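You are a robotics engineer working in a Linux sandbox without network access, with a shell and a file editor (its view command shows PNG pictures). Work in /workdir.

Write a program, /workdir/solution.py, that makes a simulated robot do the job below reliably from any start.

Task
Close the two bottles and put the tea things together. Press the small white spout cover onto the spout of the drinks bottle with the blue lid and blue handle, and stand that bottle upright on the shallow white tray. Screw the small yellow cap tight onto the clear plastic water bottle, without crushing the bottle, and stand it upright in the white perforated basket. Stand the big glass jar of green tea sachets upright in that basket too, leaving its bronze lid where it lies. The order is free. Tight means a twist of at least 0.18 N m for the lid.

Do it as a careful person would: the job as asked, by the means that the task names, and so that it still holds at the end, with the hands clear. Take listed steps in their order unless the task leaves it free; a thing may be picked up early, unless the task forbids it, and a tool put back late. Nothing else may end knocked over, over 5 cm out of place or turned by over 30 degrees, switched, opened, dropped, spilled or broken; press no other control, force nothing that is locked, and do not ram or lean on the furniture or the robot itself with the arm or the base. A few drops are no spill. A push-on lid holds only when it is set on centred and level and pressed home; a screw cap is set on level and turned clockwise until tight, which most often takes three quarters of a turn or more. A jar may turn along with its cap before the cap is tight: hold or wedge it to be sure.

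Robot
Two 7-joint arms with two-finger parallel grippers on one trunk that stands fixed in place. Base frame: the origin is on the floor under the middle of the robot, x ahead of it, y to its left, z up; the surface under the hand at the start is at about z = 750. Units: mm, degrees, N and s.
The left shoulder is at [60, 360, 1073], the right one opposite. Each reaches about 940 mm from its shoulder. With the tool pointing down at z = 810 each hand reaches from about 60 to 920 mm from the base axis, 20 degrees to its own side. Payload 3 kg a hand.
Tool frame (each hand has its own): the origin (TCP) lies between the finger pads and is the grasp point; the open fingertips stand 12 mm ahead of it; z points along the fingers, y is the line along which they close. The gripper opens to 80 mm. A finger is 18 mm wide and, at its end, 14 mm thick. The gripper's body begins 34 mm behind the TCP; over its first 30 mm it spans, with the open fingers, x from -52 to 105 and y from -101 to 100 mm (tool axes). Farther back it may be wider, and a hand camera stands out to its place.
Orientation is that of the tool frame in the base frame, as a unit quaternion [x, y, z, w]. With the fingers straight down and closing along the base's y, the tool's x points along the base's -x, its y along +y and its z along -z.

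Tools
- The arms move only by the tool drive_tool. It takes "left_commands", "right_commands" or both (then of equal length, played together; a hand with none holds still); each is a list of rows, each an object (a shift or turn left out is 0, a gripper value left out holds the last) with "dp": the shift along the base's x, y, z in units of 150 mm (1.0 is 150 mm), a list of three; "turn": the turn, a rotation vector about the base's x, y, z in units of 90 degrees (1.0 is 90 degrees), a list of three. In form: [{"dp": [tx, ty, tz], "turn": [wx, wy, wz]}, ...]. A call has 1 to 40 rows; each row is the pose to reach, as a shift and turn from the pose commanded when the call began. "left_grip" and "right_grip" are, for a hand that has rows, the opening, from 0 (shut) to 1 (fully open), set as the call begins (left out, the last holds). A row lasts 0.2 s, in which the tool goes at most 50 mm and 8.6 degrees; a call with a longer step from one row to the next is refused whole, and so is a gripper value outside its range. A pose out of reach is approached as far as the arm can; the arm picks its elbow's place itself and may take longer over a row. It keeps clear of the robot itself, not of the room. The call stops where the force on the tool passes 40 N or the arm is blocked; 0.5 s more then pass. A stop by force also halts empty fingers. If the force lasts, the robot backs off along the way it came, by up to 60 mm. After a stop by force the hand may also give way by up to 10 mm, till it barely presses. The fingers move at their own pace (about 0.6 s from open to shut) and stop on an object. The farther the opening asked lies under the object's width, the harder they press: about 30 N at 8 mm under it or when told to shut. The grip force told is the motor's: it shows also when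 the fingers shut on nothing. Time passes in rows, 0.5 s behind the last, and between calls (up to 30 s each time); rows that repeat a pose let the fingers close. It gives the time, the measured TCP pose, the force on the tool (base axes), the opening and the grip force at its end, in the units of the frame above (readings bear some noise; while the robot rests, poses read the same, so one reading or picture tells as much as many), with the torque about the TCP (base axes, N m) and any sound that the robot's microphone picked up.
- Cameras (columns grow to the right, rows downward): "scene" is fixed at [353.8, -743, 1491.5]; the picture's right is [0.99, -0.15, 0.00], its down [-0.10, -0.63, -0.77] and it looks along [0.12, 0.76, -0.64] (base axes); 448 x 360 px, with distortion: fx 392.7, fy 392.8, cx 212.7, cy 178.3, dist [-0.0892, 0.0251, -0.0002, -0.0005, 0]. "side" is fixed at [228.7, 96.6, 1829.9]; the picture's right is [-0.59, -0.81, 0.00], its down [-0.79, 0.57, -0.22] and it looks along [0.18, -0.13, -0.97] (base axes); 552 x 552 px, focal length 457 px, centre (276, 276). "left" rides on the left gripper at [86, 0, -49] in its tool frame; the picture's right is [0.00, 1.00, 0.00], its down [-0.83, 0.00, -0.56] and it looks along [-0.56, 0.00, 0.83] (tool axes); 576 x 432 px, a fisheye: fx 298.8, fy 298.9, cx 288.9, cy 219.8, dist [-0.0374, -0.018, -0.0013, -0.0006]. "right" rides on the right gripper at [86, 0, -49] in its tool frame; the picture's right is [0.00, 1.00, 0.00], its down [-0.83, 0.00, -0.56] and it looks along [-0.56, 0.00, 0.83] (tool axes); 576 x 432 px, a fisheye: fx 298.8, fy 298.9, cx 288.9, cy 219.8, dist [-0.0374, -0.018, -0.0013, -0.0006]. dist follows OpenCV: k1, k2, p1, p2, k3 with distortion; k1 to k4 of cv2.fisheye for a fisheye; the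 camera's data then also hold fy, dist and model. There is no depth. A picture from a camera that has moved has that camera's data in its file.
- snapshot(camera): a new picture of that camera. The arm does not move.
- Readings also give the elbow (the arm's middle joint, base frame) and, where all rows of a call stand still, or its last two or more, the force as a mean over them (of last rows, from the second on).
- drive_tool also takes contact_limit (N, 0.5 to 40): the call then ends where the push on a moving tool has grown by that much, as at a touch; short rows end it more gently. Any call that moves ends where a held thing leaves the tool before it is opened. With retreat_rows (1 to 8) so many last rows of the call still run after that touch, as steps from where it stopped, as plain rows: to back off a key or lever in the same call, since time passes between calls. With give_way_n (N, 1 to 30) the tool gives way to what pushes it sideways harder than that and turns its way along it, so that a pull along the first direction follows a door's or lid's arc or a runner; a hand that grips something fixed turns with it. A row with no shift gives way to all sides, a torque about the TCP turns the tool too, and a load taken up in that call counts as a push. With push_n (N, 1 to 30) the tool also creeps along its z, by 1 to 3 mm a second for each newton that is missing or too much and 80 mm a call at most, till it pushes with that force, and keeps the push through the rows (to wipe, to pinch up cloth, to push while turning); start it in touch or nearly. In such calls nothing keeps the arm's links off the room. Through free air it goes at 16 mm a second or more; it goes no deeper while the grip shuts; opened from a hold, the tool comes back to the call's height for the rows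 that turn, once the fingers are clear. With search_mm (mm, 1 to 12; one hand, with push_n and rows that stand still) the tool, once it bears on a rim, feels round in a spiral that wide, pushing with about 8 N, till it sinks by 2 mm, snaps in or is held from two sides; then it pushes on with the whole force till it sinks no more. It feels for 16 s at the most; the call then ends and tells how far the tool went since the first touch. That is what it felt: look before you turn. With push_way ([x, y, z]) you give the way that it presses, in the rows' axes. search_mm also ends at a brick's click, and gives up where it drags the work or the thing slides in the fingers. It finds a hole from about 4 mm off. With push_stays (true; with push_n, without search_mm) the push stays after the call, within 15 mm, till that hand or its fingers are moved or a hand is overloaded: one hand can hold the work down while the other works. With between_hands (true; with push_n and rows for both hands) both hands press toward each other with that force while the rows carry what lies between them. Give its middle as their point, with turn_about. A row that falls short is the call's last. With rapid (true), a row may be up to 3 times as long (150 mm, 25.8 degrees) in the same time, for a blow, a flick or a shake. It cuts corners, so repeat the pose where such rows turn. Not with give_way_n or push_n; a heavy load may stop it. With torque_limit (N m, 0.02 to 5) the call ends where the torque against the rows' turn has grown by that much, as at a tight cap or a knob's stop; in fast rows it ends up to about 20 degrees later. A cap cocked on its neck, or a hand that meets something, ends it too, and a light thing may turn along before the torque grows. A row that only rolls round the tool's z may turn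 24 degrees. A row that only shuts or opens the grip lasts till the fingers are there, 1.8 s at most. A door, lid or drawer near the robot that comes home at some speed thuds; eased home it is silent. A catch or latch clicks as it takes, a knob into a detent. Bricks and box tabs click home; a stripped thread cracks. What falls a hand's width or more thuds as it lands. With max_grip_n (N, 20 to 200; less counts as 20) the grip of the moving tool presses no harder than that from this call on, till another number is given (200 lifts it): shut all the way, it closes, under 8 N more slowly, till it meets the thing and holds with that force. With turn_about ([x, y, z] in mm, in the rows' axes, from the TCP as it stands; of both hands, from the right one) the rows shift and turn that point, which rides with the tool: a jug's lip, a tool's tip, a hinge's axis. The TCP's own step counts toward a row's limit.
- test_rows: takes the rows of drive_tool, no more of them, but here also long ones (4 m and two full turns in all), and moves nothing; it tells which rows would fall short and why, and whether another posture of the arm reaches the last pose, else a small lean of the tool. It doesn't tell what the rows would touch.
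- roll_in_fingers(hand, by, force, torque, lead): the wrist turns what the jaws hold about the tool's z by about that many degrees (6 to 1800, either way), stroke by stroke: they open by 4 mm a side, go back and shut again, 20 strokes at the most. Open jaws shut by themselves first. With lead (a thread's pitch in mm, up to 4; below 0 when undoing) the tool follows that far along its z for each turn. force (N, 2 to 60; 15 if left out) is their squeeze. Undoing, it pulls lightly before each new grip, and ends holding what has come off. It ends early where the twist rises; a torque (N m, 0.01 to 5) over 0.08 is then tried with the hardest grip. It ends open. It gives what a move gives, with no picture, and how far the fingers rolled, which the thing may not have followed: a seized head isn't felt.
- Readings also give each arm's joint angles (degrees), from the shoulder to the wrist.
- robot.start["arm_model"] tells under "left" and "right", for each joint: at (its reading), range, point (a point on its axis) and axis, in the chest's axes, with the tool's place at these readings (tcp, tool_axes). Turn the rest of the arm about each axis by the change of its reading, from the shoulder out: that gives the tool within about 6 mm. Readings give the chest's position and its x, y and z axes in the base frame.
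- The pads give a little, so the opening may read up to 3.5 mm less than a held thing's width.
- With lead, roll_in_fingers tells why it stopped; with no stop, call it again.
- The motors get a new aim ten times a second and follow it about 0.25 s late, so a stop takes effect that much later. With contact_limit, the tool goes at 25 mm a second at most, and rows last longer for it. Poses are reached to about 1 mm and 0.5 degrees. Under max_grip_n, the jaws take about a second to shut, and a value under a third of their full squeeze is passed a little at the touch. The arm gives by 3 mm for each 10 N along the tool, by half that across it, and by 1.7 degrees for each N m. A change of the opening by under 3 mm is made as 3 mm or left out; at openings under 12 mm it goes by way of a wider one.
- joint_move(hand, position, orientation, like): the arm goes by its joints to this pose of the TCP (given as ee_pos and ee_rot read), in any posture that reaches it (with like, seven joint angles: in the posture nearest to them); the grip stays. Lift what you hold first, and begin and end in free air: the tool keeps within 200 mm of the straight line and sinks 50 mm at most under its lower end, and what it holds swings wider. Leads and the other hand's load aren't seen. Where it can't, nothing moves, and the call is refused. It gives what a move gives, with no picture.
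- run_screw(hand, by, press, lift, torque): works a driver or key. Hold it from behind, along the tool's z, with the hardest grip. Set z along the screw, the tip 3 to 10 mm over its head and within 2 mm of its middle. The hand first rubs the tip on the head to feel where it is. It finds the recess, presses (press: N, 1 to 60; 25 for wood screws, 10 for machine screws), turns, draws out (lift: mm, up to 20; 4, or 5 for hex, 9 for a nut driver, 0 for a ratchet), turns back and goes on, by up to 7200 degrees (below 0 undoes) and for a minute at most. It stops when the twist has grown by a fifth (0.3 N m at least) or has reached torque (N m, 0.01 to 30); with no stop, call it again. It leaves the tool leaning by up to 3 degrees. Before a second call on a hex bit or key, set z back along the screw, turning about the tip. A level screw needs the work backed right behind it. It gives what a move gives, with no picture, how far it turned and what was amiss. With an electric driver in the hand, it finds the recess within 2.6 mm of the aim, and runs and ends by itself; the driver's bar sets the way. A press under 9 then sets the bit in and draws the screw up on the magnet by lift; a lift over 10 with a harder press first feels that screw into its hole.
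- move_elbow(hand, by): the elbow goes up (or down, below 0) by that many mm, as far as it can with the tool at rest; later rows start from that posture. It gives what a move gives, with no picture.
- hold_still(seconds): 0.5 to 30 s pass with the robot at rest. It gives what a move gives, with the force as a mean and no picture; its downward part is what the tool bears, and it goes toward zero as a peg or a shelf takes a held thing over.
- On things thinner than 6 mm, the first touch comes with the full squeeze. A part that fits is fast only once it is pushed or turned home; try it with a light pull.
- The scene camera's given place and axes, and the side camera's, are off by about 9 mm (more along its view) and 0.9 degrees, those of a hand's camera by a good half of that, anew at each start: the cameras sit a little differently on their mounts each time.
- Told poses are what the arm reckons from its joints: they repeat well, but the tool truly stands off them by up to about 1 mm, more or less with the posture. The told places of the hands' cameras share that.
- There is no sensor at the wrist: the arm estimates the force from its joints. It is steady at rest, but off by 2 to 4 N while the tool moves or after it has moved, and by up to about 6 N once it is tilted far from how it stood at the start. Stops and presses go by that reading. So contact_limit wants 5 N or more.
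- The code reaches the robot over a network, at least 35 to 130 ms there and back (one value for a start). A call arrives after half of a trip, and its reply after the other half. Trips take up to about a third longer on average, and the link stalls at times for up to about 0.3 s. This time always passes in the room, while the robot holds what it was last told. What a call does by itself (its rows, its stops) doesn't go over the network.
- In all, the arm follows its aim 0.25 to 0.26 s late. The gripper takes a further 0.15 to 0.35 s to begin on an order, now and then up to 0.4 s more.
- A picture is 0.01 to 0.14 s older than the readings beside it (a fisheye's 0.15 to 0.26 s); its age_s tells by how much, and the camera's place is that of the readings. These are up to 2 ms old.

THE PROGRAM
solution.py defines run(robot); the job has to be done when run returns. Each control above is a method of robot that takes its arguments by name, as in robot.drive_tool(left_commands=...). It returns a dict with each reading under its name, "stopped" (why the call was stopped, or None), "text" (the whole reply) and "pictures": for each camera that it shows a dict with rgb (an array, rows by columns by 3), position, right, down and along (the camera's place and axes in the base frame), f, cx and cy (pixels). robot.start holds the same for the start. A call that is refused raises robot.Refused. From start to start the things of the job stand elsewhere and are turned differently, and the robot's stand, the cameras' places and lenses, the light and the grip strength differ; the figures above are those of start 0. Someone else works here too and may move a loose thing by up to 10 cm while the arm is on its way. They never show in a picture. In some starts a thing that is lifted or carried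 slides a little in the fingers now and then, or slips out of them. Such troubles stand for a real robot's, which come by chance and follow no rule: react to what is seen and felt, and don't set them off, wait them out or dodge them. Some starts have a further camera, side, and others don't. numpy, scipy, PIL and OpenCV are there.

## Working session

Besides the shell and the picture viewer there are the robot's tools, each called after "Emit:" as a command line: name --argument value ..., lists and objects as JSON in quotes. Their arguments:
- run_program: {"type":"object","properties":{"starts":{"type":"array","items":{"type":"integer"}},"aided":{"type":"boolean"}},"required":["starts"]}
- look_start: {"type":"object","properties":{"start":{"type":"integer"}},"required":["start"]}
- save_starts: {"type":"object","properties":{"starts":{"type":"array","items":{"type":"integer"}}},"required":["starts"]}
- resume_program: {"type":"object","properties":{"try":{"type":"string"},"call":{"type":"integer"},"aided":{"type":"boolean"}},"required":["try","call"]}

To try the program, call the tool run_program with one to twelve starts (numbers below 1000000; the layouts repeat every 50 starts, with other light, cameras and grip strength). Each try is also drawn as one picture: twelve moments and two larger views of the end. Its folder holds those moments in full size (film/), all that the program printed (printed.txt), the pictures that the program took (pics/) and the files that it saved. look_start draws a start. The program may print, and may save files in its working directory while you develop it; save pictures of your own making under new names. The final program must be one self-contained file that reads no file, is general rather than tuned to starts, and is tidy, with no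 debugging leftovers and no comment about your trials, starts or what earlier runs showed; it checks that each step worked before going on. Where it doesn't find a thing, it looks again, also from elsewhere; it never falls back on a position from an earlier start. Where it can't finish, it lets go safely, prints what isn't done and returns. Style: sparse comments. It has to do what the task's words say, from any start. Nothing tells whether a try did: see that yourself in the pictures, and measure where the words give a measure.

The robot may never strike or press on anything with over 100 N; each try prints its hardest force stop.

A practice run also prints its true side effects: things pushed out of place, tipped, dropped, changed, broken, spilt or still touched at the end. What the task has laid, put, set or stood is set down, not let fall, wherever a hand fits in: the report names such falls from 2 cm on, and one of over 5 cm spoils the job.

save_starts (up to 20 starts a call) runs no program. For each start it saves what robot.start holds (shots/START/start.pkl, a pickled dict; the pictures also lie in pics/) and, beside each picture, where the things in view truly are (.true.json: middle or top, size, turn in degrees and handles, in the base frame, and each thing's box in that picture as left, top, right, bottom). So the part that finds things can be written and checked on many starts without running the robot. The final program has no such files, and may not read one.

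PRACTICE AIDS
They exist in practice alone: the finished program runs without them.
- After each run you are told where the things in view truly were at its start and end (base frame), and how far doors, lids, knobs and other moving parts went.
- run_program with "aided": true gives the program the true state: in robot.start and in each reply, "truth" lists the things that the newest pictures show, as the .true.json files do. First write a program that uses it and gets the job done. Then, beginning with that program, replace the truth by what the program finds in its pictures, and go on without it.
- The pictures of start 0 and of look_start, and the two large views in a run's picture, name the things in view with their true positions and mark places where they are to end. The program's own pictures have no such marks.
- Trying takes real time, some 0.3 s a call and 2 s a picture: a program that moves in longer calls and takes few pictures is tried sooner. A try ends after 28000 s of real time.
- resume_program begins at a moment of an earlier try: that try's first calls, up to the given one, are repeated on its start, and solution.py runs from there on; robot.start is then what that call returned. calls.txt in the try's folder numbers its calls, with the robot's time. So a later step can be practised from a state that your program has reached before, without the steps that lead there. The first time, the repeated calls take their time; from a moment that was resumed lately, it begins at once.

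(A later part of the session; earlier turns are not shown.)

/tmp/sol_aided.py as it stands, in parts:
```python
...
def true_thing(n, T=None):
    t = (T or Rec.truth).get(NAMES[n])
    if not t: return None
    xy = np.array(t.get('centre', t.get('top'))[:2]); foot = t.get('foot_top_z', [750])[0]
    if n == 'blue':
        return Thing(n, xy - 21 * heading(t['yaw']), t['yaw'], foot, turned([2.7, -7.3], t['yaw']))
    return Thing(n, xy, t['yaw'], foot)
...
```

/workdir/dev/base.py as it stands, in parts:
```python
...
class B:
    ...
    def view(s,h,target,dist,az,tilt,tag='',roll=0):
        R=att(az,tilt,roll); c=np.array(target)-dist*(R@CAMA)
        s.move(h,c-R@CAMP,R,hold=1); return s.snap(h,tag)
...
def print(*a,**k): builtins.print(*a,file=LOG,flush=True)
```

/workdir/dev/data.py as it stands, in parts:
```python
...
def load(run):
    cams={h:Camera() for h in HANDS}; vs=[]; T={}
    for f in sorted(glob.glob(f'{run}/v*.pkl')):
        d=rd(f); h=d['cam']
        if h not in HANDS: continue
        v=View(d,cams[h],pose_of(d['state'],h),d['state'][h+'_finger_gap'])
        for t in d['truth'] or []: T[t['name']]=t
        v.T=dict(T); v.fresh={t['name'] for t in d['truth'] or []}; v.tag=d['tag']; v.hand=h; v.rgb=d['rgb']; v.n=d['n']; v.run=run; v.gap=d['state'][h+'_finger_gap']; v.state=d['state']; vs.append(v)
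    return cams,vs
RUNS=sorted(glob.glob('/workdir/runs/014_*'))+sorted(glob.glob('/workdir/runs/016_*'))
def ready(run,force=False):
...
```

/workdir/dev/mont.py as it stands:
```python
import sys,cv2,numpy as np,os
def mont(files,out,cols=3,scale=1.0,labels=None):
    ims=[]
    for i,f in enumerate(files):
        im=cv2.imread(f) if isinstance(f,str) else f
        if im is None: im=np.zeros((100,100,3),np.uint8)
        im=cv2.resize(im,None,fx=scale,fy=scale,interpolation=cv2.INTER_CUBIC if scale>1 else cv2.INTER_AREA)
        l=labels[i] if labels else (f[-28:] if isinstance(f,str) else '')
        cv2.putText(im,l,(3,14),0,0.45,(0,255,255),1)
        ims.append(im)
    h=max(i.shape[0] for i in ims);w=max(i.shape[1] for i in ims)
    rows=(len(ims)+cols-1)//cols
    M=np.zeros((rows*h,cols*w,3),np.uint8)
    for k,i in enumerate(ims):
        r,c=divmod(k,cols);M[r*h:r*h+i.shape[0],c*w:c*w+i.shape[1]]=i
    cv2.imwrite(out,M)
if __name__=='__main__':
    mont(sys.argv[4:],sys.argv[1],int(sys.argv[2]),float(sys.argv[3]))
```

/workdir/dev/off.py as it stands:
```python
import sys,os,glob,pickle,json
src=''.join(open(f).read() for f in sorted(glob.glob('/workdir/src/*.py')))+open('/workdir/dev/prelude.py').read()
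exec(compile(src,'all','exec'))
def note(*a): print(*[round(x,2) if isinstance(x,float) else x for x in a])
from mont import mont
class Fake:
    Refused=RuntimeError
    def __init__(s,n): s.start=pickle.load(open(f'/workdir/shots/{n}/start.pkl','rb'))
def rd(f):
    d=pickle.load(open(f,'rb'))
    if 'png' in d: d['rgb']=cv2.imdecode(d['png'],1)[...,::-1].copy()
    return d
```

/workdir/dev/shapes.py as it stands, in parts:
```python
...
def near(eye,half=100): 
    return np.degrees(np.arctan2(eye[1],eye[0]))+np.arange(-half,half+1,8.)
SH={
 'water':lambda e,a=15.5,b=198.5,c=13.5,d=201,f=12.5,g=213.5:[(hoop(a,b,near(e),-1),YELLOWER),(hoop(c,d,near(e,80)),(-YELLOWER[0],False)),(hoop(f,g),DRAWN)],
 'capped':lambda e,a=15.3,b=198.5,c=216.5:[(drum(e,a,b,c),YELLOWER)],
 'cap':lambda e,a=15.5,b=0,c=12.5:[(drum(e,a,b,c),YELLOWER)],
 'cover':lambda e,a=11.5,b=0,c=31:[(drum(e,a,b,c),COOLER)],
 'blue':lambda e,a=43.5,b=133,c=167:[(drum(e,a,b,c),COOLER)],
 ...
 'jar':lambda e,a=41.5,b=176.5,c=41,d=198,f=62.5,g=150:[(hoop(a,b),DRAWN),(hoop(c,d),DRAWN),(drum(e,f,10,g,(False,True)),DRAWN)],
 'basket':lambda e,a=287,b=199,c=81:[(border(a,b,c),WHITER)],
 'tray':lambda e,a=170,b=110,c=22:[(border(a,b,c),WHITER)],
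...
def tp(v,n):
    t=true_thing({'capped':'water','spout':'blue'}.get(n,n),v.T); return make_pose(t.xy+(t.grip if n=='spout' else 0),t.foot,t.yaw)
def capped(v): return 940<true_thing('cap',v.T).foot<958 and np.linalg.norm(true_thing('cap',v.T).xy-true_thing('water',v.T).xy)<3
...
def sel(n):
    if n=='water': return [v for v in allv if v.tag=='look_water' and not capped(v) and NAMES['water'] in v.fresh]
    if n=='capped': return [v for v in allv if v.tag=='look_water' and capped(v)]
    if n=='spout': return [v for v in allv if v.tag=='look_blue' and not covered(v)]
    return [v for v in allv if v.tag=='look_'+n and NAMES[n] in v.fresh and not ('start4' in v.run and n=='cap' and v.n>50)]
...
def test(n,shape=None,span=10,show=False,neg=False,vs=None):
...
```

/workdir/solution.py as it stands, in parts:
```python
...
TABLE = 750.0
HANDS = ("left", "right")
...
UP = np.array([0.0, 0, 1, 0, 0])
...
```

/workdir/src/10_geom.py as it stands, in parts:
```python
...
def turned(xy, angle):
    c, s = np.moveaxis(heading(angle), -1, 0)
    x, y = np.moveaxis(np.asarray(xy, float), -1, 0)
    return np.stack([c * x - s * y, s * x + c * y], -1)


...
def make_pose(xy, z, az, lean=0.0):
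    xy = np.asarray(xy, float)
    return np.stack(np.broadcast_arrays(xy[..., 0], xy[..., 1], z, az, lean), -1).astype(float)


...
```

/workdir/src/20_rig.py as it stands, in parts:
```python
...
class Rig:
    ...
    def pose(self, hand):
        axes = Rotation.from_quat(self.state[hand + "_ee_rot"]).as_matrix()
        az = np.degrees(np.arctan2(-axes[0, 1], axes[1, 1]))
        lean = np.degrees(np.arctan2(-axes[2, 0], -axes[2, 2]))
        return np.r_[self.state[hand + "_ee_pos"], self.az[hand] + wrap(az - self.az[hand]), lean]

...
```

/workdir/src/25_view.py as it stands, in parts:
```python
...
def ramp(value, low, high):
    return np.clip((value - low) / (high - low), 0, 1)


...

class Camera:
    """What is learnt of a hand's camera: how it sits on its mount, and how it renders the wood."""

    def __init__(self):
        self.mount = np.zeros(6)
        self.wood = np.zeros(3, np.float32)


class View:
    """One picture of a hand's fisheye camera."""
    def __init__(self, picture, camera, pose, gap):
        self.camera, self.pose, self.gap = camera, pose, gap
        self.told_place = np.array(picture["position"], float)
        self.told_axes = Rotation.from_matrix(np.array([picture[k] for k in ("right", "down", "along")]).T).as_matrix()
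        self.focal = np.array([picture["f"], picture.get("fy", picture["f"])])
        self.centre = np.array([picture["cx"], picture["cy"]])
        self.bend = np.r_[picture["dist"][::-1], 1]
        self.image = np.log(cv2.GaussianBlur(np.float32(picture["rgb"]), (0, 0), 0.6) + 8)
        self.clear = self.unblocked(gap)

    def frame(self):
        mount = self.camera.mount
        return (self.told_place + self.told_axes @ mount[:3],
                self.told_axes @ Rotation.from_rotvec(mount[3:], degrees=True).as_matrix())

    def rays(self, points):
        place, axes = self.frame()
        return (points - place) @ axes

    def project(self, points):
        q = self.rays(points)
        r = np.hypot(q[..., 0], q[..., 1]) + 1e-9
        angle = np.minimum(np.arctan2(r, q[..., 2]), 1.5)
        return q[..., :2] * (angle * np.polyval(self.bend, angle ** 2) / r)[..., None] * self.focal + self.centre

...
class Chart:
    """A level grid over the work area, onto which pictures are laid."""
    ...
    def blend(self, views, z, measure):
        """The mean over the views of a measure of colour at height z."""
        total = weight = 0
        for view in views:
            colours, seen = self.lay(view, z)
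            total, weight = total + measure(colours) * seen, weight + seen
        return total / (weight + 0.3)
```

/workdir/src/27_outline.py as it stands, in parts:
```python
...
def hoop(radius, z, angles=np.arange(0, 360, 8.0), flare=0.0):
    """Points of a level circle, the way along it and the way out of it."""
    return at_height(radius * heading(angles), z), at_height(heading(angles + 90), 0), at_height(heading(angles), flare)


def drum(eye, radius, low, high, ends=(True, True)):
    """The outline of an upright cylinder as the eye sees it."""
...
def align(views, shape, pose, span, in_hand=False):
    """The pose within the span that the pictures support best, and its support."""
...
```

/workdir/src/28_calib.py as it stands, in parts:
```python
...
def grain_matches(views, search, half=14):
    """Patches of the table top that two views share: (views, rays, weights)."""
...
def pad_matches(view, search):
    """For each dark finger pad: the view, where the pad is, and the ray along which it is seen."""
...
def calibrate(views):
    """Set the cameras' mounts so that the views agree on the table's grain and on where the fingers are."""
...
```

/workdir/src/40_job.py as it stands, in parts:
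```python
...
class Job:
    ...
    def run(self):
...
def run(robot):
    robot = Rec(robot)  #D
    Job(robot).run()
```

View /workdir/view/a.png

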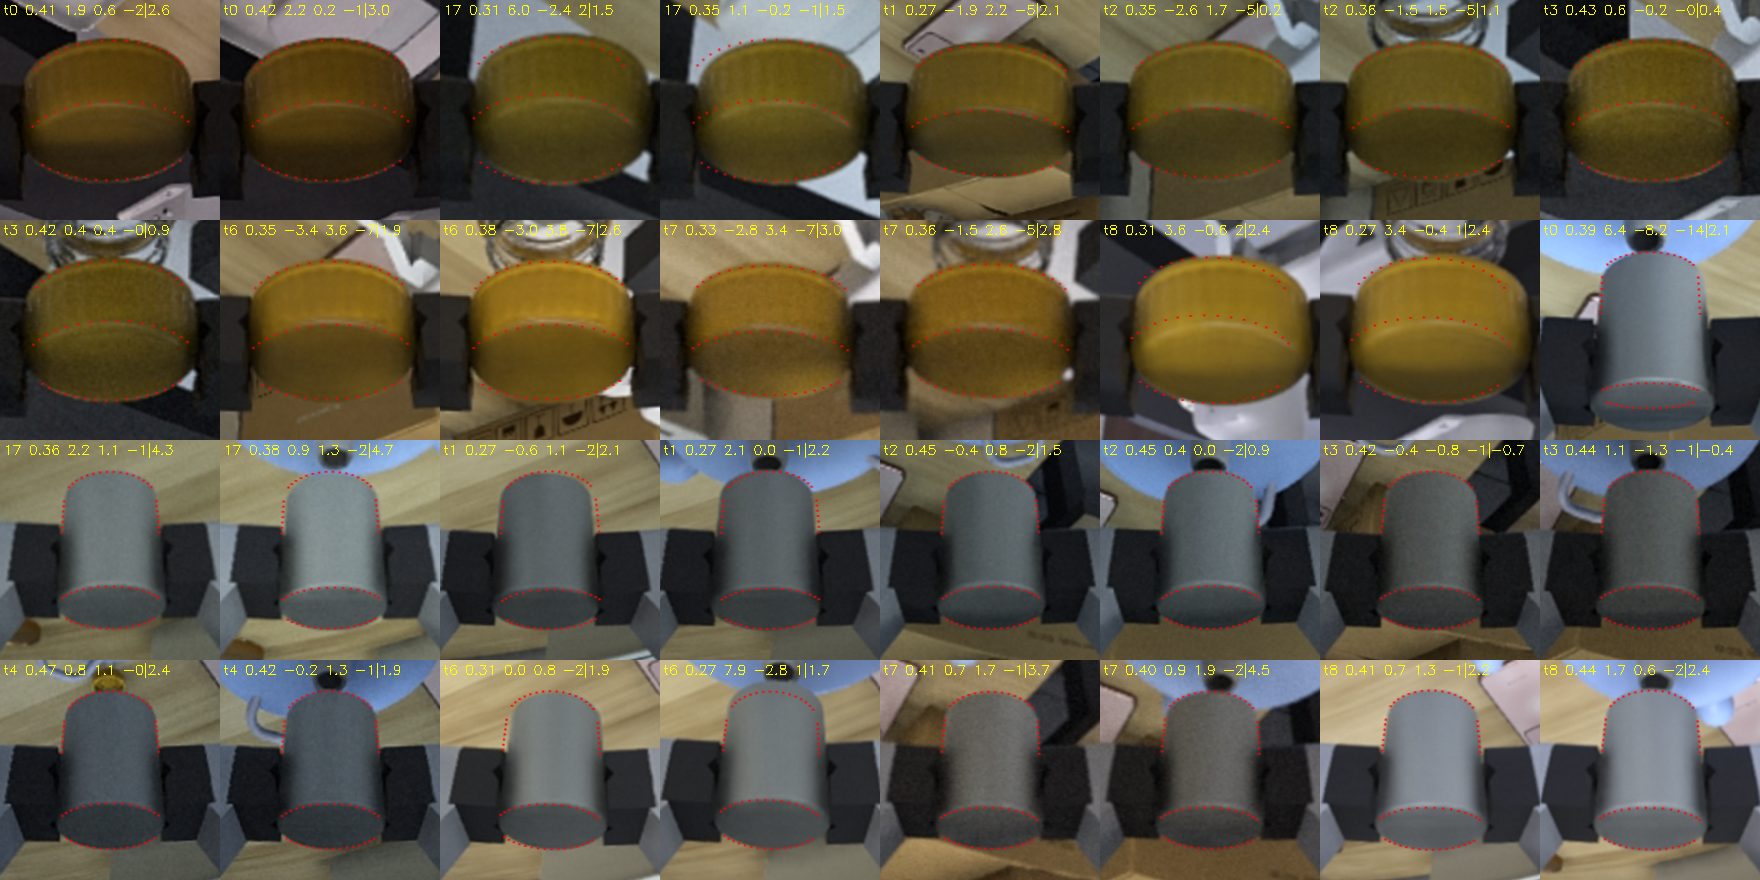

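```bash
cd /workdir; cat > /tmp/e.py <<'E'
import sys,time; sys.path.insert(0,'/workdir/dev')
from shapes import *
def arcs(e,r,h,kind):
    return [(hoop(r,0,near(e,72),-1),kind),(hoop(r-0.3,h,near(e,56)+180,1),kind)]
F={'cap':lambda e,r=15.3,h=12.5:arcs(e,r,h,YELLOWER),'cover':lambda e,r=11.6,h=30.7:arcs(e,r,h,DRAWN)+[(drum(e,r,0,12,(0,0)),DRAWN)]}
G={'cap':lambda e:[(hoop(16.2,199,near(e),-1),YELLOWER),(hoop(14.4,201.5,near(e,80)),(-YELLOWER[0],False)),(hoop(12.2,213.6),DRAWN)],
   'cover':lambda e:[(drum(e,5.9,169.7,192),WARMER),(hoop(3.2,193.5),DARKER)]}
for n,tag,gap,H,m in(('cap','look_water',31,14,'water'),('cover','look_blue',23,25,'spout')):
    vs=[v for v in allv if v.tag==tag and abs(v.gap-gap)<3 and not ('start4' in v.run) and v.pose[2]<1060]
    E=[]
    for v in vs:
        p=v.pose-UP*H; p[4]=0
        q,s=align([v],F[n],p,(6,4,0,0,0),True)
        w,s2=align([v],G[n],tp(v,m),(5,5,0,0,0))
        T=turned((tp(v,m)-tp(v,n))[:2],-p[3]); M=turned((w-q)[:2],-p[3]); E.append(M-T)
        pads=[turned((align([v],lambda e:ed,po,(0,4,4,0,0),True)[0]-po)[:2],-p[3])[1] for ed,po in []]
        pm=[(v.rays(pt)/np.linalg.norm(v.rays(pt))-r)[0]*-110 for _,pt,r in pad_matches(v,4)]
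        print(v.run[-2:],n,v.n,int(v.pose[2]),'inhand',turned((q-p)[:2],-p[3]),'true',turned((tp(v,n)-p)[:2],-p[3]),round(tp(v,n)[2]-p[2],1),'err',M-T,np.round([s,s2],2),'pads',np.round(pm,1))
    print(n,np.mean(E,0),np.std(E,0))
E
time python3 /tmp/e.py
```

```text
t0 cap 59 1027 inhand [ 2.44 -0.25] true [-0.07 -0.21] -0.5 err [-0.97 -0.04] [0.54 0.46] pads []
t0 cap 61 990 inhand [ 2.25 -0.25] true [-0.43 -0.28] -0.6 err [-0.23  0.57] [0.51 0.37] pads []
17 cap 60 1026 inhand [1.31 2.  ] true [-0.21  0.35] -0.7 err [0.03 0.24] [0.5  0.47] pads []
17 cap 62 991 inhand [1.31 1.88] true [0.21 0.07] -0.3 err [ 0.83 -0.32] [0.47 0.35] pads []
t2 cap 64 1026 inhand [0.75 0.12] true [-0.78 -0.63] -0.1 err [-1.56 -0.54] [0.49 0.48] pads []
t2 cap 66 991 inhand [ 0.94 -0.13] true [-0.35 -0.64] -0.4 err [-2.23 -0.97] [0.46 0.41] pads []
t3 cap 61 1026 inhand [-0.56 -0.25] true [-0.28 -0.28] 0.2 err [-1.14 -0.28] [0.51 0.44] pads []
t3 cap 63 991 inhand [0.38 0.12] true [-0.5   0.49] 1.0 err [-1.73  0.15] [0.48 0.39] pads []
t6 cap 60 1026 inhand [1.87 0.5 ] true [-0.14  0.  ] 0.6 err [-1.74 -0.71] [0.49 0.44] pads []
t6 cap 62 991 inhand [2.44 0.25] true [ 0.14 -0.14] 0.5 err [-2.02 -0.61] [0.47 0.38] pads []
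t7 cap 60 1027 inhand [ 2.25 -0.75] true [ 0.21 -0.21] -0.3 err [-0.6   0.16] [0.44 0.49] pads []
t7 cap 62 990 inhand [ 2.62 -0.25] true [0.14 0.14] -0.7 err [-0.66 -0.24] [0.45 0.37] pads []
t8 cap 60 1026 inhand [2.63 2.  ] true [0.42 0.71] 0.7 err [-2.72  0.77] [0.51 0.48] pads []
t8 cap 62 991 inhand [2.06 1.75] true [ 0.28 -0.28] 0.2 err [-1.23 -0.5 ] [0.47 0.37] pads []
cap [-1.14 -0.16] [0.93 0.48]
t0 cover 130 1021 inhand [1.12 0.62] true [0.2  0.35] -0.5 err [-1.7  -1.18] [0.44 0.44] pads []
t0 cover 132 986 inhand [1.31 0.88] true [-0.39  0.33] 0.0 err [-2.59 -1.9 ] [0.44 0.38] pads []
17 cover 130 1022 inhand [ 3.75 -0.13] true [ 0.19 -0.12] 0.6 err [-4.01  1.18] [0.31 0.47] pads []
17 cover 132 986 inhand [3.75 0.5 ] true [ 0.73 -0.27] 0.8 err [-3.18  0.77] [0.4  0.45] pads []
t1 cover 118 1022 inhand [ 1.69 -1.  ] true [0.57 0.21] -1.3 err [0.32 0.88] [0.54 0.48] pads [-1.1]
t1 cover 120 986 inhand [ 2.06 -1.13] true [0.77 0.67] -1.0 err [0.8  1.46] [0.51 0.38] pads [-0.9]
t2 cover 132 1022 inhand [0.94 0.12] true [-0.1  -0.98] -0.3 err [ 0.28 -0.93] [0.47 0.48] pads []
t2 cover 134 985 inhand [ 0.56 -0.  ] true [-0.22 -0.57] -0.4 err [-0.48 -0.64] [0.48 0.3 ] pads []
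t3 cover 132 1022 inhand [-0.94 -0.  ] true [ 0.04 -0.14] 0.0 err [-0.88 -1.02] [0.43 0.48] pads []
t3 cover 134 986 inhand [-0.37  0.37] true [-0.29 -0.3 ] -0.1 err [-1.3  -1.41] [0.47 0.4 ] pads []
t6 cover 131 1021 inhand [1.5  0.88] true [ 0.27 -0.07] -0.8 err [-2.21  1.06] [0.45 0.51] pads [0.9]
t6 cover 133 985 inhand [1.5  1.12] true [ 0.48 -0.42] -0.8 err [-2.34  0.31] [0.44 0.4 ] pads [1.]
t7 cover 128 1022 inhand [ 3.37 -0.13] true [0. 0.] 0.9 err [-1.74  1.86] [0.35 0.46] pads []
t7 cover 130 986 inhand [4.12 0.13] true [-0.2   0.46] 1.0 err [-2.15  1.7 ] [0.37 0.41] pads []
t8 cover 129 1022 inhand [2.62 0.25] true [ 0.38 -0.47] -0.4 err [-1.93  0.72] [0.39 0.45] pads [-0.   0.4]
t8 cover 131 986 inhand [2.63 0.  ] true [0.71 0.18] -0.2 err [-1.86  1.37] [0.44 0.36] pads [0.2]
cover [-1.56  0.26] [1.27 1.2 ]
real	0m8.213s
user	0m6.733s
sys	0m1.334s
```

```bash
cd /workdir; cat > /tmp/e.py <<'E'
import sys,time; sys.path.insert(0,'/workdir/dev')
from shapes import *
ims=[];lab=[]
for v in allv:
    if v.run[-2:] in('17','t8','t6') and v.hand=='left' and (v.tag in('first','look_cap') or v.gap<35 and v.tag in('look_water','look_blue')):
        R=Rotation.from_quat(v.state['left_ee_rot']).as_matrix()
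        g=np.stack(np.meshgrid([9.],np.arange(14,-20,-0.25),np.arange(-60,60,0.25),indexing='ij'),-1)[0][...,[0,2,1]]
        uv=np.float32(v.project(v.pose[:3]+g@R.T))
        im=cv2.remap(v.rgb[...,::-1].copy(),uv,None,cv2.INTER_CUBIC); im=np.uint8(np.clip(im*1.6,0,255))
        for y in(-v.gap/2-9.3,v.gap/2+9.3): cv2.line(im,(int((y+60)*4),0),(int((y+60)*4),200),(0,0,255),1)
        cv2.line(im,(0,24),(600,24),(0,0,255),1)
        ims.append(im); lab.append(f'{v.run[-2:]} {v.n} gap{v.gap} {((v.told_place-v.pose[:3])@R).round(1)} az{v.pose[3]:.0f}')
mont(ims,'view/a.png',3,1.0,lab)
E
time python3 /tmp/e.py
```

```text
real	0m7.870s
user	0m6.293s
sys	0m1.467s
```

View /workdir/view/a.png

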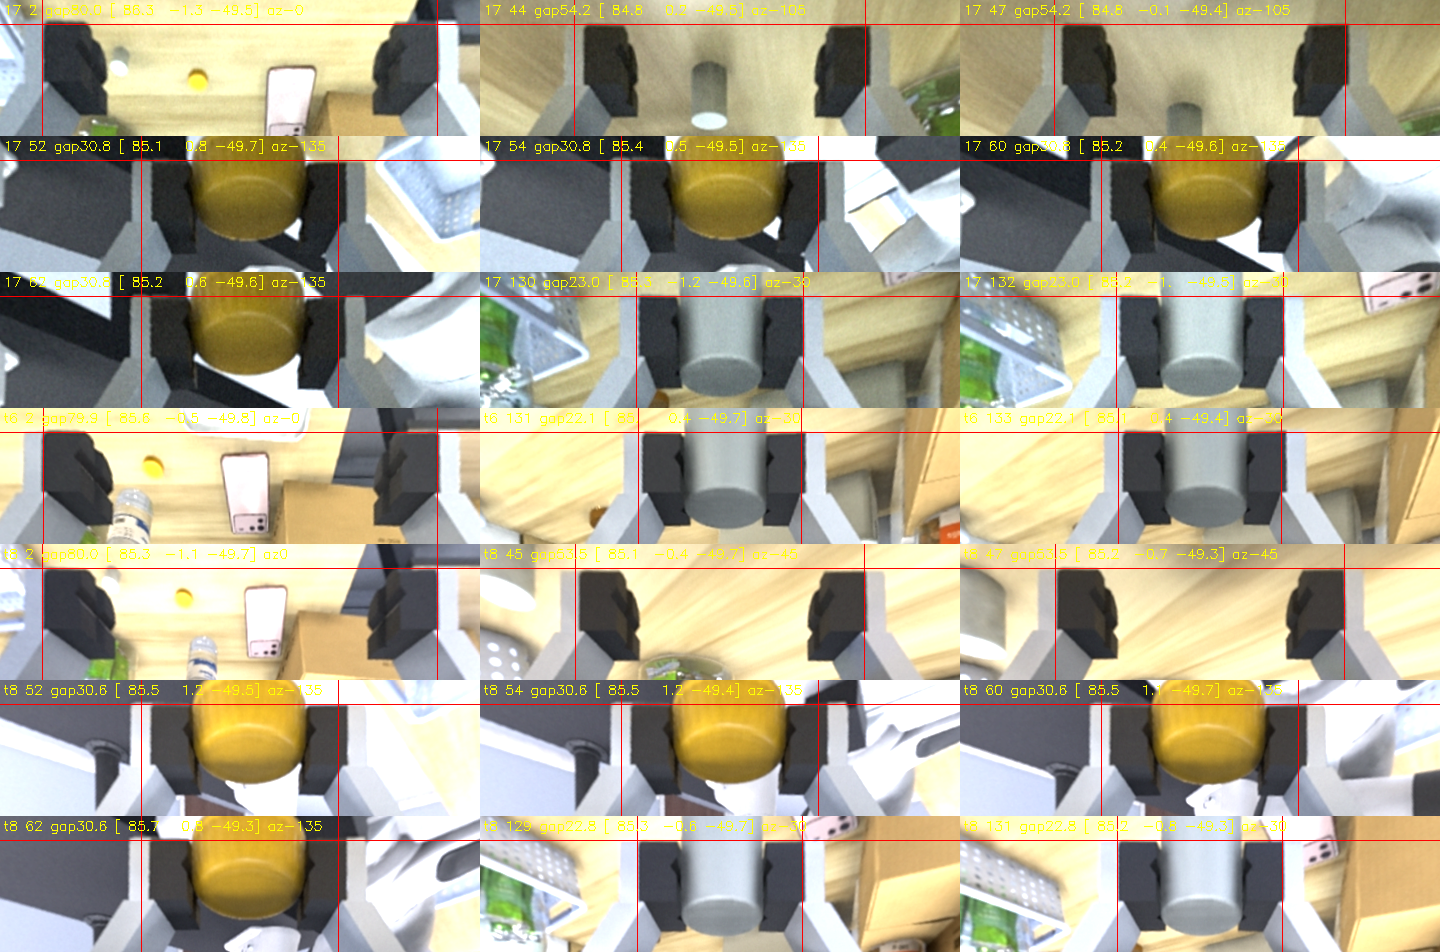

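```bash
cd /workdir; cat > /tmp/e.py <<'E'
import sys,time; sys.path.insert(0,'/workdir/dev')
from shapes import *
N=np.array([[0,1,0],[-0.829,0,-0.559],[-0.559,0,0.829]]).T
for run in('17','t8'):
  for v in allv:
    if v.run[-2:]==run and v.hand=='left' and (v.n<70 and v.n%2==0 or v.tag=='survey'):
        R=Rotation.from_quat(v.state['left_ee_rot']).as_matrix()
        rel=Rotation.from_matrix(R.T@v.told_axes@N.T).as_rotvec(degrees=True)
        o=v.told_place-v.pose[:3]
        print(run,v.n,np.round(v.pose).astype(int),(o@R).round(1),'rot',rel,'base',(o-R@[85.5,0,-49.5]).round(1))
for n in (0,1,2):
    s=pickle.load(open(f'shots/{n}/start.pkl','rb'))
    for h in HANDS:
        R=Rotation.from_quat(s[h+'_ee_rot']).as_matrix(); print((s['pictures'][h]['position']-np.array(s[h+'_ee_pos']))@R)
E
time python3 /tmp/e.py
```

```text
17 2 [ 400  260 1150    0  -20] [ 86.3  -1.3 -49.5] rot [-0.04 -0.29 -0.03] base [-0.8 -1.3  0.3]
17 8 [ 665  180 1130    0    0] [ 86.2  -1.3 -49.6] rot [-0.06 -0.24 -0.02] base [-0.7 -1.3  0.1]
17 10 [ 665   40 1100   50    0] [ 86.8  -0.7 -49.6] rot [-0.05 -0.3  -0.06] base [-0.3 -1.5  0.1]
17 12 [ 725  160 1100  -60    0] [ 85.   -1.  -49.7] rot [ 0.06 -0.17 -0.12] base [-0.7 -0.9  0.2]
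17 14 [ 665  121 1100 -150  -10] [ 85.2   1.  -49.4] rot [ 0.   -0.26 -0.07] base [ 0.3 -1.  -0.2]
17 16 [ 534  200 1080  -90    0] [ 85.1  -0.2 -49.3] rot [ 0.04 -0.11 -0.05] base [-0.2 -0.4 -0.2]
17 30 [ 967  300 1017   30   50] [ 86.1  -1.1 -50.1] rot [-0.09 -0.32 -0.04] base [-0.2 -1.3 -0.1]
17 32 [965 301 991  30  50] [ 86.2  -1.4 -49.7] rot [-0.03 -0.33  0.  ] base [ 0.1 -1.6 -0.4]
17 36 [623 320 976 -60  50] [ 85.   -0.8 -48.5] rot [-0.07 -0.25  0.  ] base [-0.1 -1.3 -0.2]
17 40 [ 623  320 1018  -60   50] [ 85.1  -0.9 -48.4] rot [-0.06 -0.17  0.  ] base [-0.2 -1.4 -0.4]
17 44 [ 729  200  824 -105    0] [ 84.8   0.2 -49.5] rot [-0.1  -0.24 -0.04] base [ 0.  -0.7 -0. ]
17 52 [ 623  320 1080 -135    0] [ 85.1   0.8 -49.7] rot [-0.05 -0.22  0.03] base [ 0.2 -0.8  0.2]
17 54 [ 623  319 1080 -135    0] [ 85.4   0.5 -49.5] rot [-0.06 -0.23  0.02] base [ 0.2 -0.4  0. ]
17 60 [ 623  318 1027 -135    0] [ 85.2   0.4 -49.6] rot [-0.01 -0.25 -0.1 ] base [ 0.1 -0.5  0.1]
17 62 [ 623  318  991 -135    0] [ 85.2   0.6 -49.6] rot [ 0.01 -0.29  0.05] base [ 0.1 -0.6  0.1]
t8 2 [ 400  260 1150    0  -20] [ 85.3  -1.1 -49.7] rot [-0.03 -0.15 -0.02] base [ 0.2 -1.1  0.1]
t8 9 [ 630  179 1130    0    0] [ 85.4  -0.9 -49.2] rot [-0.03 -0.22 -0.07] base [ 0.1 -0.9 -0.3]
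t8 11 [ 630   40 1100   50    0] [ 86.3  -0.7 -49.4] rot [-0.04 -0.21  0.09] base [-0.  -1.  -0.1]
t8 13 [ 690  160 1100  -60    0] [ 84.9  -0.3 -49.9] rot [ 0.04 -0.22 -0.01] base [ 0.1 -0.7  0.4]
t8 15 [ 631  120 1100 -150  -10] [ 85.7   1.  -49.4] rot [ 0.02 -0.26 -0.  ] base [ 0.7 -0.8 -0. ]
t8 17 [ 500  200 1080  -90    0] [ 85.1   0.5 -49.4] rot [ 0.01 -0.26  0.14] base [ 0.5 -0.4 -0.1]
t8 32 [ 795  169 1017  -30    0] [ 85.3  -0.9 -49.6] rot [ 0.03 -0.26  0.01] base [-0.3 -0.8  0.1]
t8 34 [794 169 992 -30   0] [ 85.3  -0.9 -49.3] rot [ 0.07 -0.23  0.04] base [-0.3 -0.8 -0.2]
t8 38 [472 145 976 -30   0] [ 85.4  -0.9 -49.6] rot [ 0.04 -0.25 -0.03] base [-0.4 -0.9  0.1]
t8 42 [ 473  145 1017  -30    0] [ 85.5  -1.  -49.4] rot [ 0.03 -0.24 -0.03] base [-0.5 -0.9 -0.1]
t8 52 [ 472  145 1080 -135    0] [ 85.5   1.2 -49.5] rot [-0.02 -0.23  0.05] base [ 0.8 -0.9  0. ]
t8 54 [ 472  145 1080 -135    0] [ 85.5   1.2 -49.4] rot [-0.02 -0.23  0.04] base [ 0.8 -0.9 -0.1]
t8 60 [ 472  145 1026 -135    0] [ 85.5   1.1 -49.7] rot [ 0.01 -0.23  0.06] base [ 0.8 -0.7  0.2]
t8 62 [ 471  145  992 -135    0] [ 85.7   0.8 -49.3] rot [-0.1  -0.27  0.04] base [ 0.7 -0.4 -0.2]
[ 86.9   0.  -49.6]
[ 86.2   0.5 -48.4]
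[ 87.     0.23 -49.5 ]
[ 86.1   0.5 -48.6]
[ 85.   -0.3 -49.7]
[ 85.6   -0.5  -48.67]
real	0m7.405s
user	0m6.041s
sys	0m1.464s
```

```bash
cd /workdir; cat > /tmp/e.py <<'E'
import sys,time; sys.path.insert(0,'/workdir/dev')
from data import *
import off
def resid(sv):
    pairs,rays,weights=grain_matches(sv,4)
    place, axes = (np.array(c)[pairs] for c in zip(*(view.frame() for view in sv)))
    way = (axes @ rays[..., None])[..., 0]
    spots = place[..., :2] + way[..., :2] * (TABLE - place[..., 2:]) / way[..., 2:]
    return np.median(abs(weights @ (spots[:, 0] - spots[:, 1])[..., None]))
CAP=lambda e:[(drum(e,15.2,0,12.3),YELLOWER)]
for run in RUNS:
  out=[]
  for mode in(0,1):
    cams,vs=ready(run); sv=[v for v in vs if v.tag in('first','survey')]
    for h,c in cams.items():
        c.mount=np.zeros(6); mine=[v for v in vs if v.hand==h]
        Rs=[Rotation.from_quat(v.state[h+'_ee_rot']).as_matrix() for v in mine]
        m=np.mean([(v.told_place-v.pose[:3])@R for v,R in zip(mine,Rs)],0)
        if mode:
            for v,R in zip(mine,Rs): v.told_place=v.pose[:3]+R@m
    calibrate(sv)
    t=true_thing('cap',sv[-1].T); p=make_pose(t.xy,750,0)
    E=np.array([q[:2]-p[:2] for v in sv for q,s in [align([v],CAP,p,(4,4,0,0,0))] if s>0.35])
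    out+=[round(resid(sv),3),E.mean(0),E.std(0)]
  print(run[-3:],*out)
E
time python3 /tmp/e.py
```

```text
rt0 0.454 [-0.66  1.29] [0.66 1.32] 0.433 [0.3  1.14] [0.69 0.94]
t17 0.468 [0.69 0.07] [0.43 1.74] 0.436 [0.61 1.03] [0.38 1.39]
rt1 0.52 [-1.89  2.2 ] [0.31 1.85] 0.462 [-0.76  1.48] [0.34 1.64]
rt2 0.415 [1.99 1.33] [0.21 0.86] 0.416 [1.02 1.83] [0.26 1.02]
rt3 0.48 [0.73 1.25] [0.72 1.59] 0.471 [0.08 1.48] [0.74 1.89]
rt4 0.539 [-0.14  1.38] [0.33 1.22] 0.527 [0.74 1.09] [0.42 0.96]
rt5 0.419 [0.03 0.1 ] [0.31 1.23] 0.387 [0.09 0.66] [0.26 1.11]
rt6 0.405 [1.51 0.32] [0.37 0.79] 0.414 [0.78 0.96] [0.33 0.98]
rt7 0.429 [1.32 1.23] [0.56 0.68] 0.466 [2.19 0.41] [0.54 0.64]
rt8 0.462 [ 1.   -0.04] [0.35 1.11] 0.426 [0.64 0.95] [0.36 0.54]
real	3m44.736s
user	3m56.088s
sys	0m1.370s
```

```bash
cd /workdir; python3 - <<'E'
s=open('src/25_view.py').read()
s=s.replace('''class Camera:
    """What is learnt of a hand's camera: how it sits on its mount, and how it renders the wood."""

    def __init__(self):
        self.mount = np.zeros(6)
''','''def picture_axes(picture):
    return Rotation.from_matrix(np.array([picture[k] for k in ("right", "down", "along")]).T).as_matrix()


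class Camera:
    """What is learnt of a hand's camera: how it sits on its mount, and how it renders the wood."""

    def __init__(self, picture, tcp):
        self.offset = (np.array(picture["position"]) - tcp) @ picture_axes(picture)
        self.mount = np.zeros(6)
''')
a=s.index('        self.told_place = '); b=s.index('        self.focal')
s=s[:a]+'        self.told_axes = picture_axes(picture)\n'+s[b:]
s=s.replace("self.told_place + self.told_axes @ mount[:3]","self.pose[:3] + self.told_axes @ (self.camera.offset + mount[:3])")
open('src/25_view.py','w').write(s)
s=open('dev/data.py').read()
s=s.replace("cams={h:Camera() for h in HANDS}; vs","cams={}; vs").replace("        v=View(","        if h not in cams: cams[h]=Camera(d,np.array(d['state'][h+'_ee_pos']))\n        v=View(")
open('dev/data.py','w').write(s)
s=open('dev/shapes.py').read()
a=s.index('SH={'); b=s.index(" 'basket'")
s=s[:a]+'''SH={
 'water':lambda e,a=16.2,b=199,c=14.4,d=201.5,f=12.2,g=213.6:[(hoop(a,b,near(e),-1),YELLOWER),(hoop(c,d,near(e,80)),(-YELLOWER[0],False)),(hoop(f,g),DRAWN)],
 'capped':lambda e,a=15.1,b=198.5,c=216.5:[(drum(e,a,b,c),YELLOWER)],
 'cap':lambda e,a=15.2,b=0.5,c=12.8:[(drum(e,a,b,c),YELLOWER)],
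 'cover':lambda e,a=11.6,b=0.5,c=31.2:[(drum(e,a,b,c),COOLER)],
 'blue':lambda e,a=43.5,b=132,c=166:[(drum(e,a,b,c),COOLER)],
 'spout':lambda e,a=5.9,b=169.7,c=192,d=3.2,f=193.5:[(drum(e,a,b,c),WARMER),(hoop(d,f),DARKER)],
 'jar':lambda e,a=41.5,b=176,c=41,d=200,f=61.8,g=153.5:[(hoop(a,b),DRAWN),(hoop(c,d),DRAWN),(drum(e,f,10,g,(False,True)),DRAWN)],
'''+s[b:]
open('dev/shapes.py','w').write(s)
E
cat > /tmp/f.py <<'E'
import sys,time; sys.path.insert(0,'/workdir/dev')
from data import *
for run in RUNS: cams,vs=ready(run,True)
from shapes import *
ok=lambda n:[v for v in sel(n) if abs(v.pose[4])<35 and not('start4' in v.run and v.n>115)]
for n in ('water','capped','cap','cover','blue','spout','jar'): test(n,show=True,span=4 if n=='spout' else 10,vs=ok(n))
def arcs(e,r,h,kind):
    return [(hoop(r,0.5,near(e,72),-1),kind),(hoop(r-0.3,h,near(e,56)+180,1),kind)]
F={'cap':lambda e,r=15.3,h=13:arcs(e,r,h,YELLOWER),'cover':lambda e,r=11.6,h=31.2:arcs(e,r,h,DRAWN)+[(drum(e,r,0,12,(0,0)),DRAWN)]}
for n,tag,gap,H,m in(('cap','look_water',31,14,'water'),('cover','look_blue',23,25,'spout')):
    vs=[v for v in allv if v.tag==tag and abs(v.gap-gap)<3 and not ('start4' in v.run) and v.pose[2]<1060]
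    E=[];I=[]
    for v in vs:
        p=v.pose-UP*H; p[4]=0
        q,s=align([v],F[n],p,(6,4,0,0,0),True)
        w,s2=align([v],SH[m],tp(v,m),(5,5,0,0,0))
        T=turned((tp(v,m)-tp(v,n))[:2],-p[3]); M=turned((w-q)[:2],-p[3]); E.append(M-T); I.append(turned((q-p)[:2],-p[3]))
    print(n,'rel err',np.mean(E,0),np.std(E,0),'inhand',np.mean(I,0),np.std(I,0)); print(np.c_[E,I].T.round(1))
E
time python3 /tmp/f.py
```

```text
water 53 bias [0.37 0.11] sd [0.89 0.7 ] max [2.61 1.53] sup [0.32 0.37 0.44 0.53] neg 
capped 28 bias [-0.29  0.17] sd [0.6 0.5] max [1.52 1.18] sup [0.47 0.49 0.51 0.55] neg 
cap 18 bias [-0.16  0.06] sd [0.36 0.42] max [0.94 0.89] sup [0.51 0.51 0.55 0.56] neg 
cover 16 bias [0.31 0.34] sd [0.62 0.55] max [1.6  1.23] sup [0.29 0.35 0.43 0.49] neg 
blue 50 bias [-0.35 -0.02] sd [1.1  0.71] max [3.24 1.65] sup [0.24 0.37 0.48 0.55] neg 
spout 42 bias [0.37 0.79] sd [1.2  1.05] max [2.32 2.17] sup [0.3  0.4  0.47 0.52] neg 
jar 24 bias [ 1.54 -0.1 ] sd [1.72 1.25] max [7.12 3.66] sup [0.2  0.22 0.25 0.33] neg 
cap rel err [-0.58 -0.13] [0.96 0.54] inhand [0.86 0.04] [0.74 0.23]
[[-0.1  0.3  0.7  1.2 -0.8 -1.7 -0.9 -1.4 -0.8 -1.4  0.   0.2 -2.1 -1.6]
 [-0.   0.7  0.5 -0.3 -0.6 -1.  -0.4  0.1 -0.8 -0.6  0.3 -0.2  0.9 -0.4]
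 [ 0.4  0.4 -0.4 -0.4  0.2  0.4  0.9  1.1  1.1  1.7  1.3  1.5  1.9  1.9]
 [ 0.2 -0.   0.2  0.4  0.2 -0.1 -0.3  0.3  0.1 -0.1 -0.5 -0.1  0.1  0.1]]
cover rel err [-0.86  0.27] [1.24 1.15] inhand [1.04 0.16] [0.99 0.18]
[[-1.2 -1.5 -3.1 -2.3  1.1  1.6  0.9  0.6 -0.6 -0.9 -1.4 -1.7 -0.9 -1.4 -1.3 -1.5]
 [-1.2 -1.8  1.2  0.7  0.8  1.4 -0.9 -0.5 -1.  -1.3  1.   0.4  1.6  1.8  0.7  1.4]
 [ 0.2  0.   2.1  2.2  1.1  1.3  0.4  0.2 -0.2  0.  -0.   0.6  2.4  2.8  1.7  1.9]
 [ 0.3  0.5  0.1  0.5  0.4  0.   0.3  0.   0.1  0.3  0.1  0.1 -0.1 -0.1  0.1 -0. ]]
real	1m38.183s
user	1m40.651s
sys	0m4.028s
```

```bash
cd /workdir; cat > /tmp/f.py <<'E'
import sys,time; sys.path.insert(0,'/workdir/dev')
from shapes import *
TINTED=(8*COOL,True)
def arcs(e,r,h,kind,w=72):
    return [(hoop(r,1,near(e,w),-1),kind),(hoop(r-0.3,h,near(e,w-16)+180,1),kind)]
FF={'cap':[lambda e,r=15.3,h=13.4:arcs(e,r,h,YELLOWER),lambda e:[(drum(e,15.2,1,13.4),YELLOWER)]],
 'cover':[lambda e,r=11.6,h=31.7:arcs(e,r,h,DRAWN)+[(drum(e,r,0,12,(0,0)),DRAWN)],lambda e:[(drum(e,11.6,1,31.7),DRAWN),(drum(e,11.6,1,31.7),TINTED)]]}
import itertools
for n,tag,gap,H,m in(('cap','look_water',31,14,'water'),('cover','look_blue',23,25,'spout')):
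  for F in FF[n]:
    vs=[v for v in allv if v.tag==tag and abs(v.gap-gap)<3 and not ('start4' in v.run and n=='cap') and not capped(v) or v.tag==tag and n=='cover' and abs(v.gap-gap)<3]
    out=[]
    for v in vs:
        p=v.pose-UP*H; p[4]=0
        q,s=align([v],F,p,(8,0,8,0,0),True)
        out.append((v.run[-2:],turned((q-p)[:2],-p[3])[0].round(1),(q-p)[2].round(1),round(s,2)))
    print(n,' | '.join(k+' '+' '.join(f'({o[1]},{o[2]},{o[3]})' for o in g) for k,g in itertools.groupby(out,key=lambda o:o[0])))
E
time python3 /tmp/f.py
```

```text
cap t0 (0.4,-0.5,0.5) (0.9,-1.0,0.52) (1.0,-1.0,0.54) (1.4,-1.2,0.51) | 17 (1.5,-2.0,0.5) (1.6,-2.1,0.52) (2.9,-3.0,0.51) (2.5,-2.8,0.5) | t1 (1.7,-1.1,0.39) | t2 (1.6,-1.5,0.44) (0.9,-1.0,0.45) (1.2,-1.2,0.48) (2.0,-1.8,0.47) | t3 (1.0,-0.4,0.49) (0.7,-0.2,0.5) (1.1,-0.4,0.51) (1.5,-0.8,0.49) | t6 (1.6,-0.6,0.46) (1.1,-0.2,0.45) (2.2,-1.1,0.49) (2.4,-1.0,0.48) | t7 (3.1,-1.9,0.46) (3.3,-1.9,0.45) (3.4,-1.9,0.46) (2.5,-1.2,0.45) | t8 (1.4,-0.1,0.52) (1.2,0.0,0.52) (1.5,-0.2,0.52) (1.2,0.0,0.48)
cap t0 (-0.0,-0.9,0.42) (0.4,-0.9,0.43) (1.0,-1.0,0.43) (1.4,-1.5,0.39) | 17 (1.4,-2.1,0.43) (1.7,-2.4,0.44) (0.8,-1.6,0.43) (2.6,-3.1,0.42) | t1 (1.8,-1.2,0.34) | t2 (0.9,-1.1,0.38) (0.7,-1.1,0.41) (1.1,-1.5,0.44) (1.6,-1.6,0.39) | t3 (1.1,-0.9,0.41) (0.5,-0.4,0.43) (1.5,-1.1,0.41) (2.1,-1.2,0.39) | t6 (2.0,-1.1,0.44) (2.1,-1.2,0.44) (2.0,-1.1,0.47) (2.5,-1.4,0.46) | t7 (1.6,-1.1,0.4) (2.1,-1.2,0.4) (2.0,-1.1,0.39) (2.3,-1.5,0.38) | t8 (0.9,0.1,0.45) (1.4,-0.2,0.45) (1.4,-0.1,0.45) (1.2,-0.1,0.42)
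cover t0 (0.3,-0.5,0.44) (0.6,-0.5,0.38) | 17 (1.6,0.1,0.36) (1.1,0.5,0.37) | t1 (1.6,-1.0,0.5) (2.0,-1.0,0.53) | t2 (0.1,-0.2,0.47) (0.8,-0.8,0.48) | t3 (0.4,-0.9,0.47) (1.0,-1.4,0.5) | t4 (1.3,-0.4,0.51) (1.5,-0.5,0.43) | t6 (0.7,-1.1,0.47) (1.6,-1.5,0.44) | t7 (0.9,0.9,0.45) (1.9,0.1,0.44) | t8 (0.9,0.1,0.47) (1.0,0.0,0.49)
cover t0 (1.4,-1.4,0.35) (2.9,-1.9,0.32) | 17 (2.1,-0.5,0.38) (2.4,-0.6,0.36) | t1 (2.4,-1.5,0.4) (2.9,-1.6,0.39) | t2 (0.9,-1.2,0.39) (1.8,-1.8,0.38) | t3 (1.2,-1.6,0.36) (2.0,-1.9,0.35) | t4 (1.9,-1.0,0.42) (1.8,-1.0,0.39) | t6 (1.6,-1.9,0.42) (1.9,-1.9,0.38) | t7 (2.4,-0.2,0.33) (2.6,-0.8,0.3) | t8 (1.5,-0.5,0.41) (1.7,-0.5,0.39)
real	0m7.328s
user	0m5.903s
sys	0m1.573s
```

```bash
cd /workdir; cat > /tmp/f.py <<'E'
import sys,time; sys.path.insert(0,'/workdir/dev')
from data import *
ch=Chart(3.0)
def img(m,lo,hi): return cv2.applyColorMap(np.uint8(ramp(m,lo,hi)*255)[::-1,::-1].copy(),cv2.COLORMAP_TURBO)
ims=[];lab=[]
for run in (RUNS[1],RUNS[6]):
    cams,vs=ready(run); sv=[v for v in vs if v.tag in('first','survey')]
    t=time.time()
    M={'wood750':ch.blend(sv,750,lambda c:(1-ramp(c@COOL,0.12,0.2))*ramp(c@COOL,-0.32,-0.22)*ramp(c@LIGHT,-0.9,-0.6)),
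    'cap':ch.blend(sv,758,lambda c:ramp(-c@COOL,0.35,0.6)),
    'cover':ch.blend(sv,772,lambda c:ramp(c@COOL,0.05,0.25)),
    'white772':ch.blend(sv,772,lambda c:ramp(c@COOL,0.1,0.22)*ramp(c@LIGHT,-0.3,0.1)),
    'cool831':ch.blend(sv,831,lambda c:ramp(c@COOL,0.15,0.3)),
    'blue':ch.blend(sv,910,lambda c:ramp(c@COOL,0.35,0.55)),
    'green':ch.blend(sv,830,lambda c:ramp(np.minimum(c[...,1]-c[...,0],c[...,1]-c[...,2]),0.05,0.15)),
    'ring':ch.blend(sv,950,lambda c:ramp(-c@COOL,0.0,0.4))}
    print(time.time()-t)
    for k,m in M.items(): ims.append(img(m,0,1)); lab.append(k)
mont(ims,'view/a.png',4,1.0,lab)
E
time python3 /tmp/f.py
```

```text
1.9609668254852295
1.6217529773712158
real	0m5.001s
user	0m4.956s
sys	0m0.562s
```

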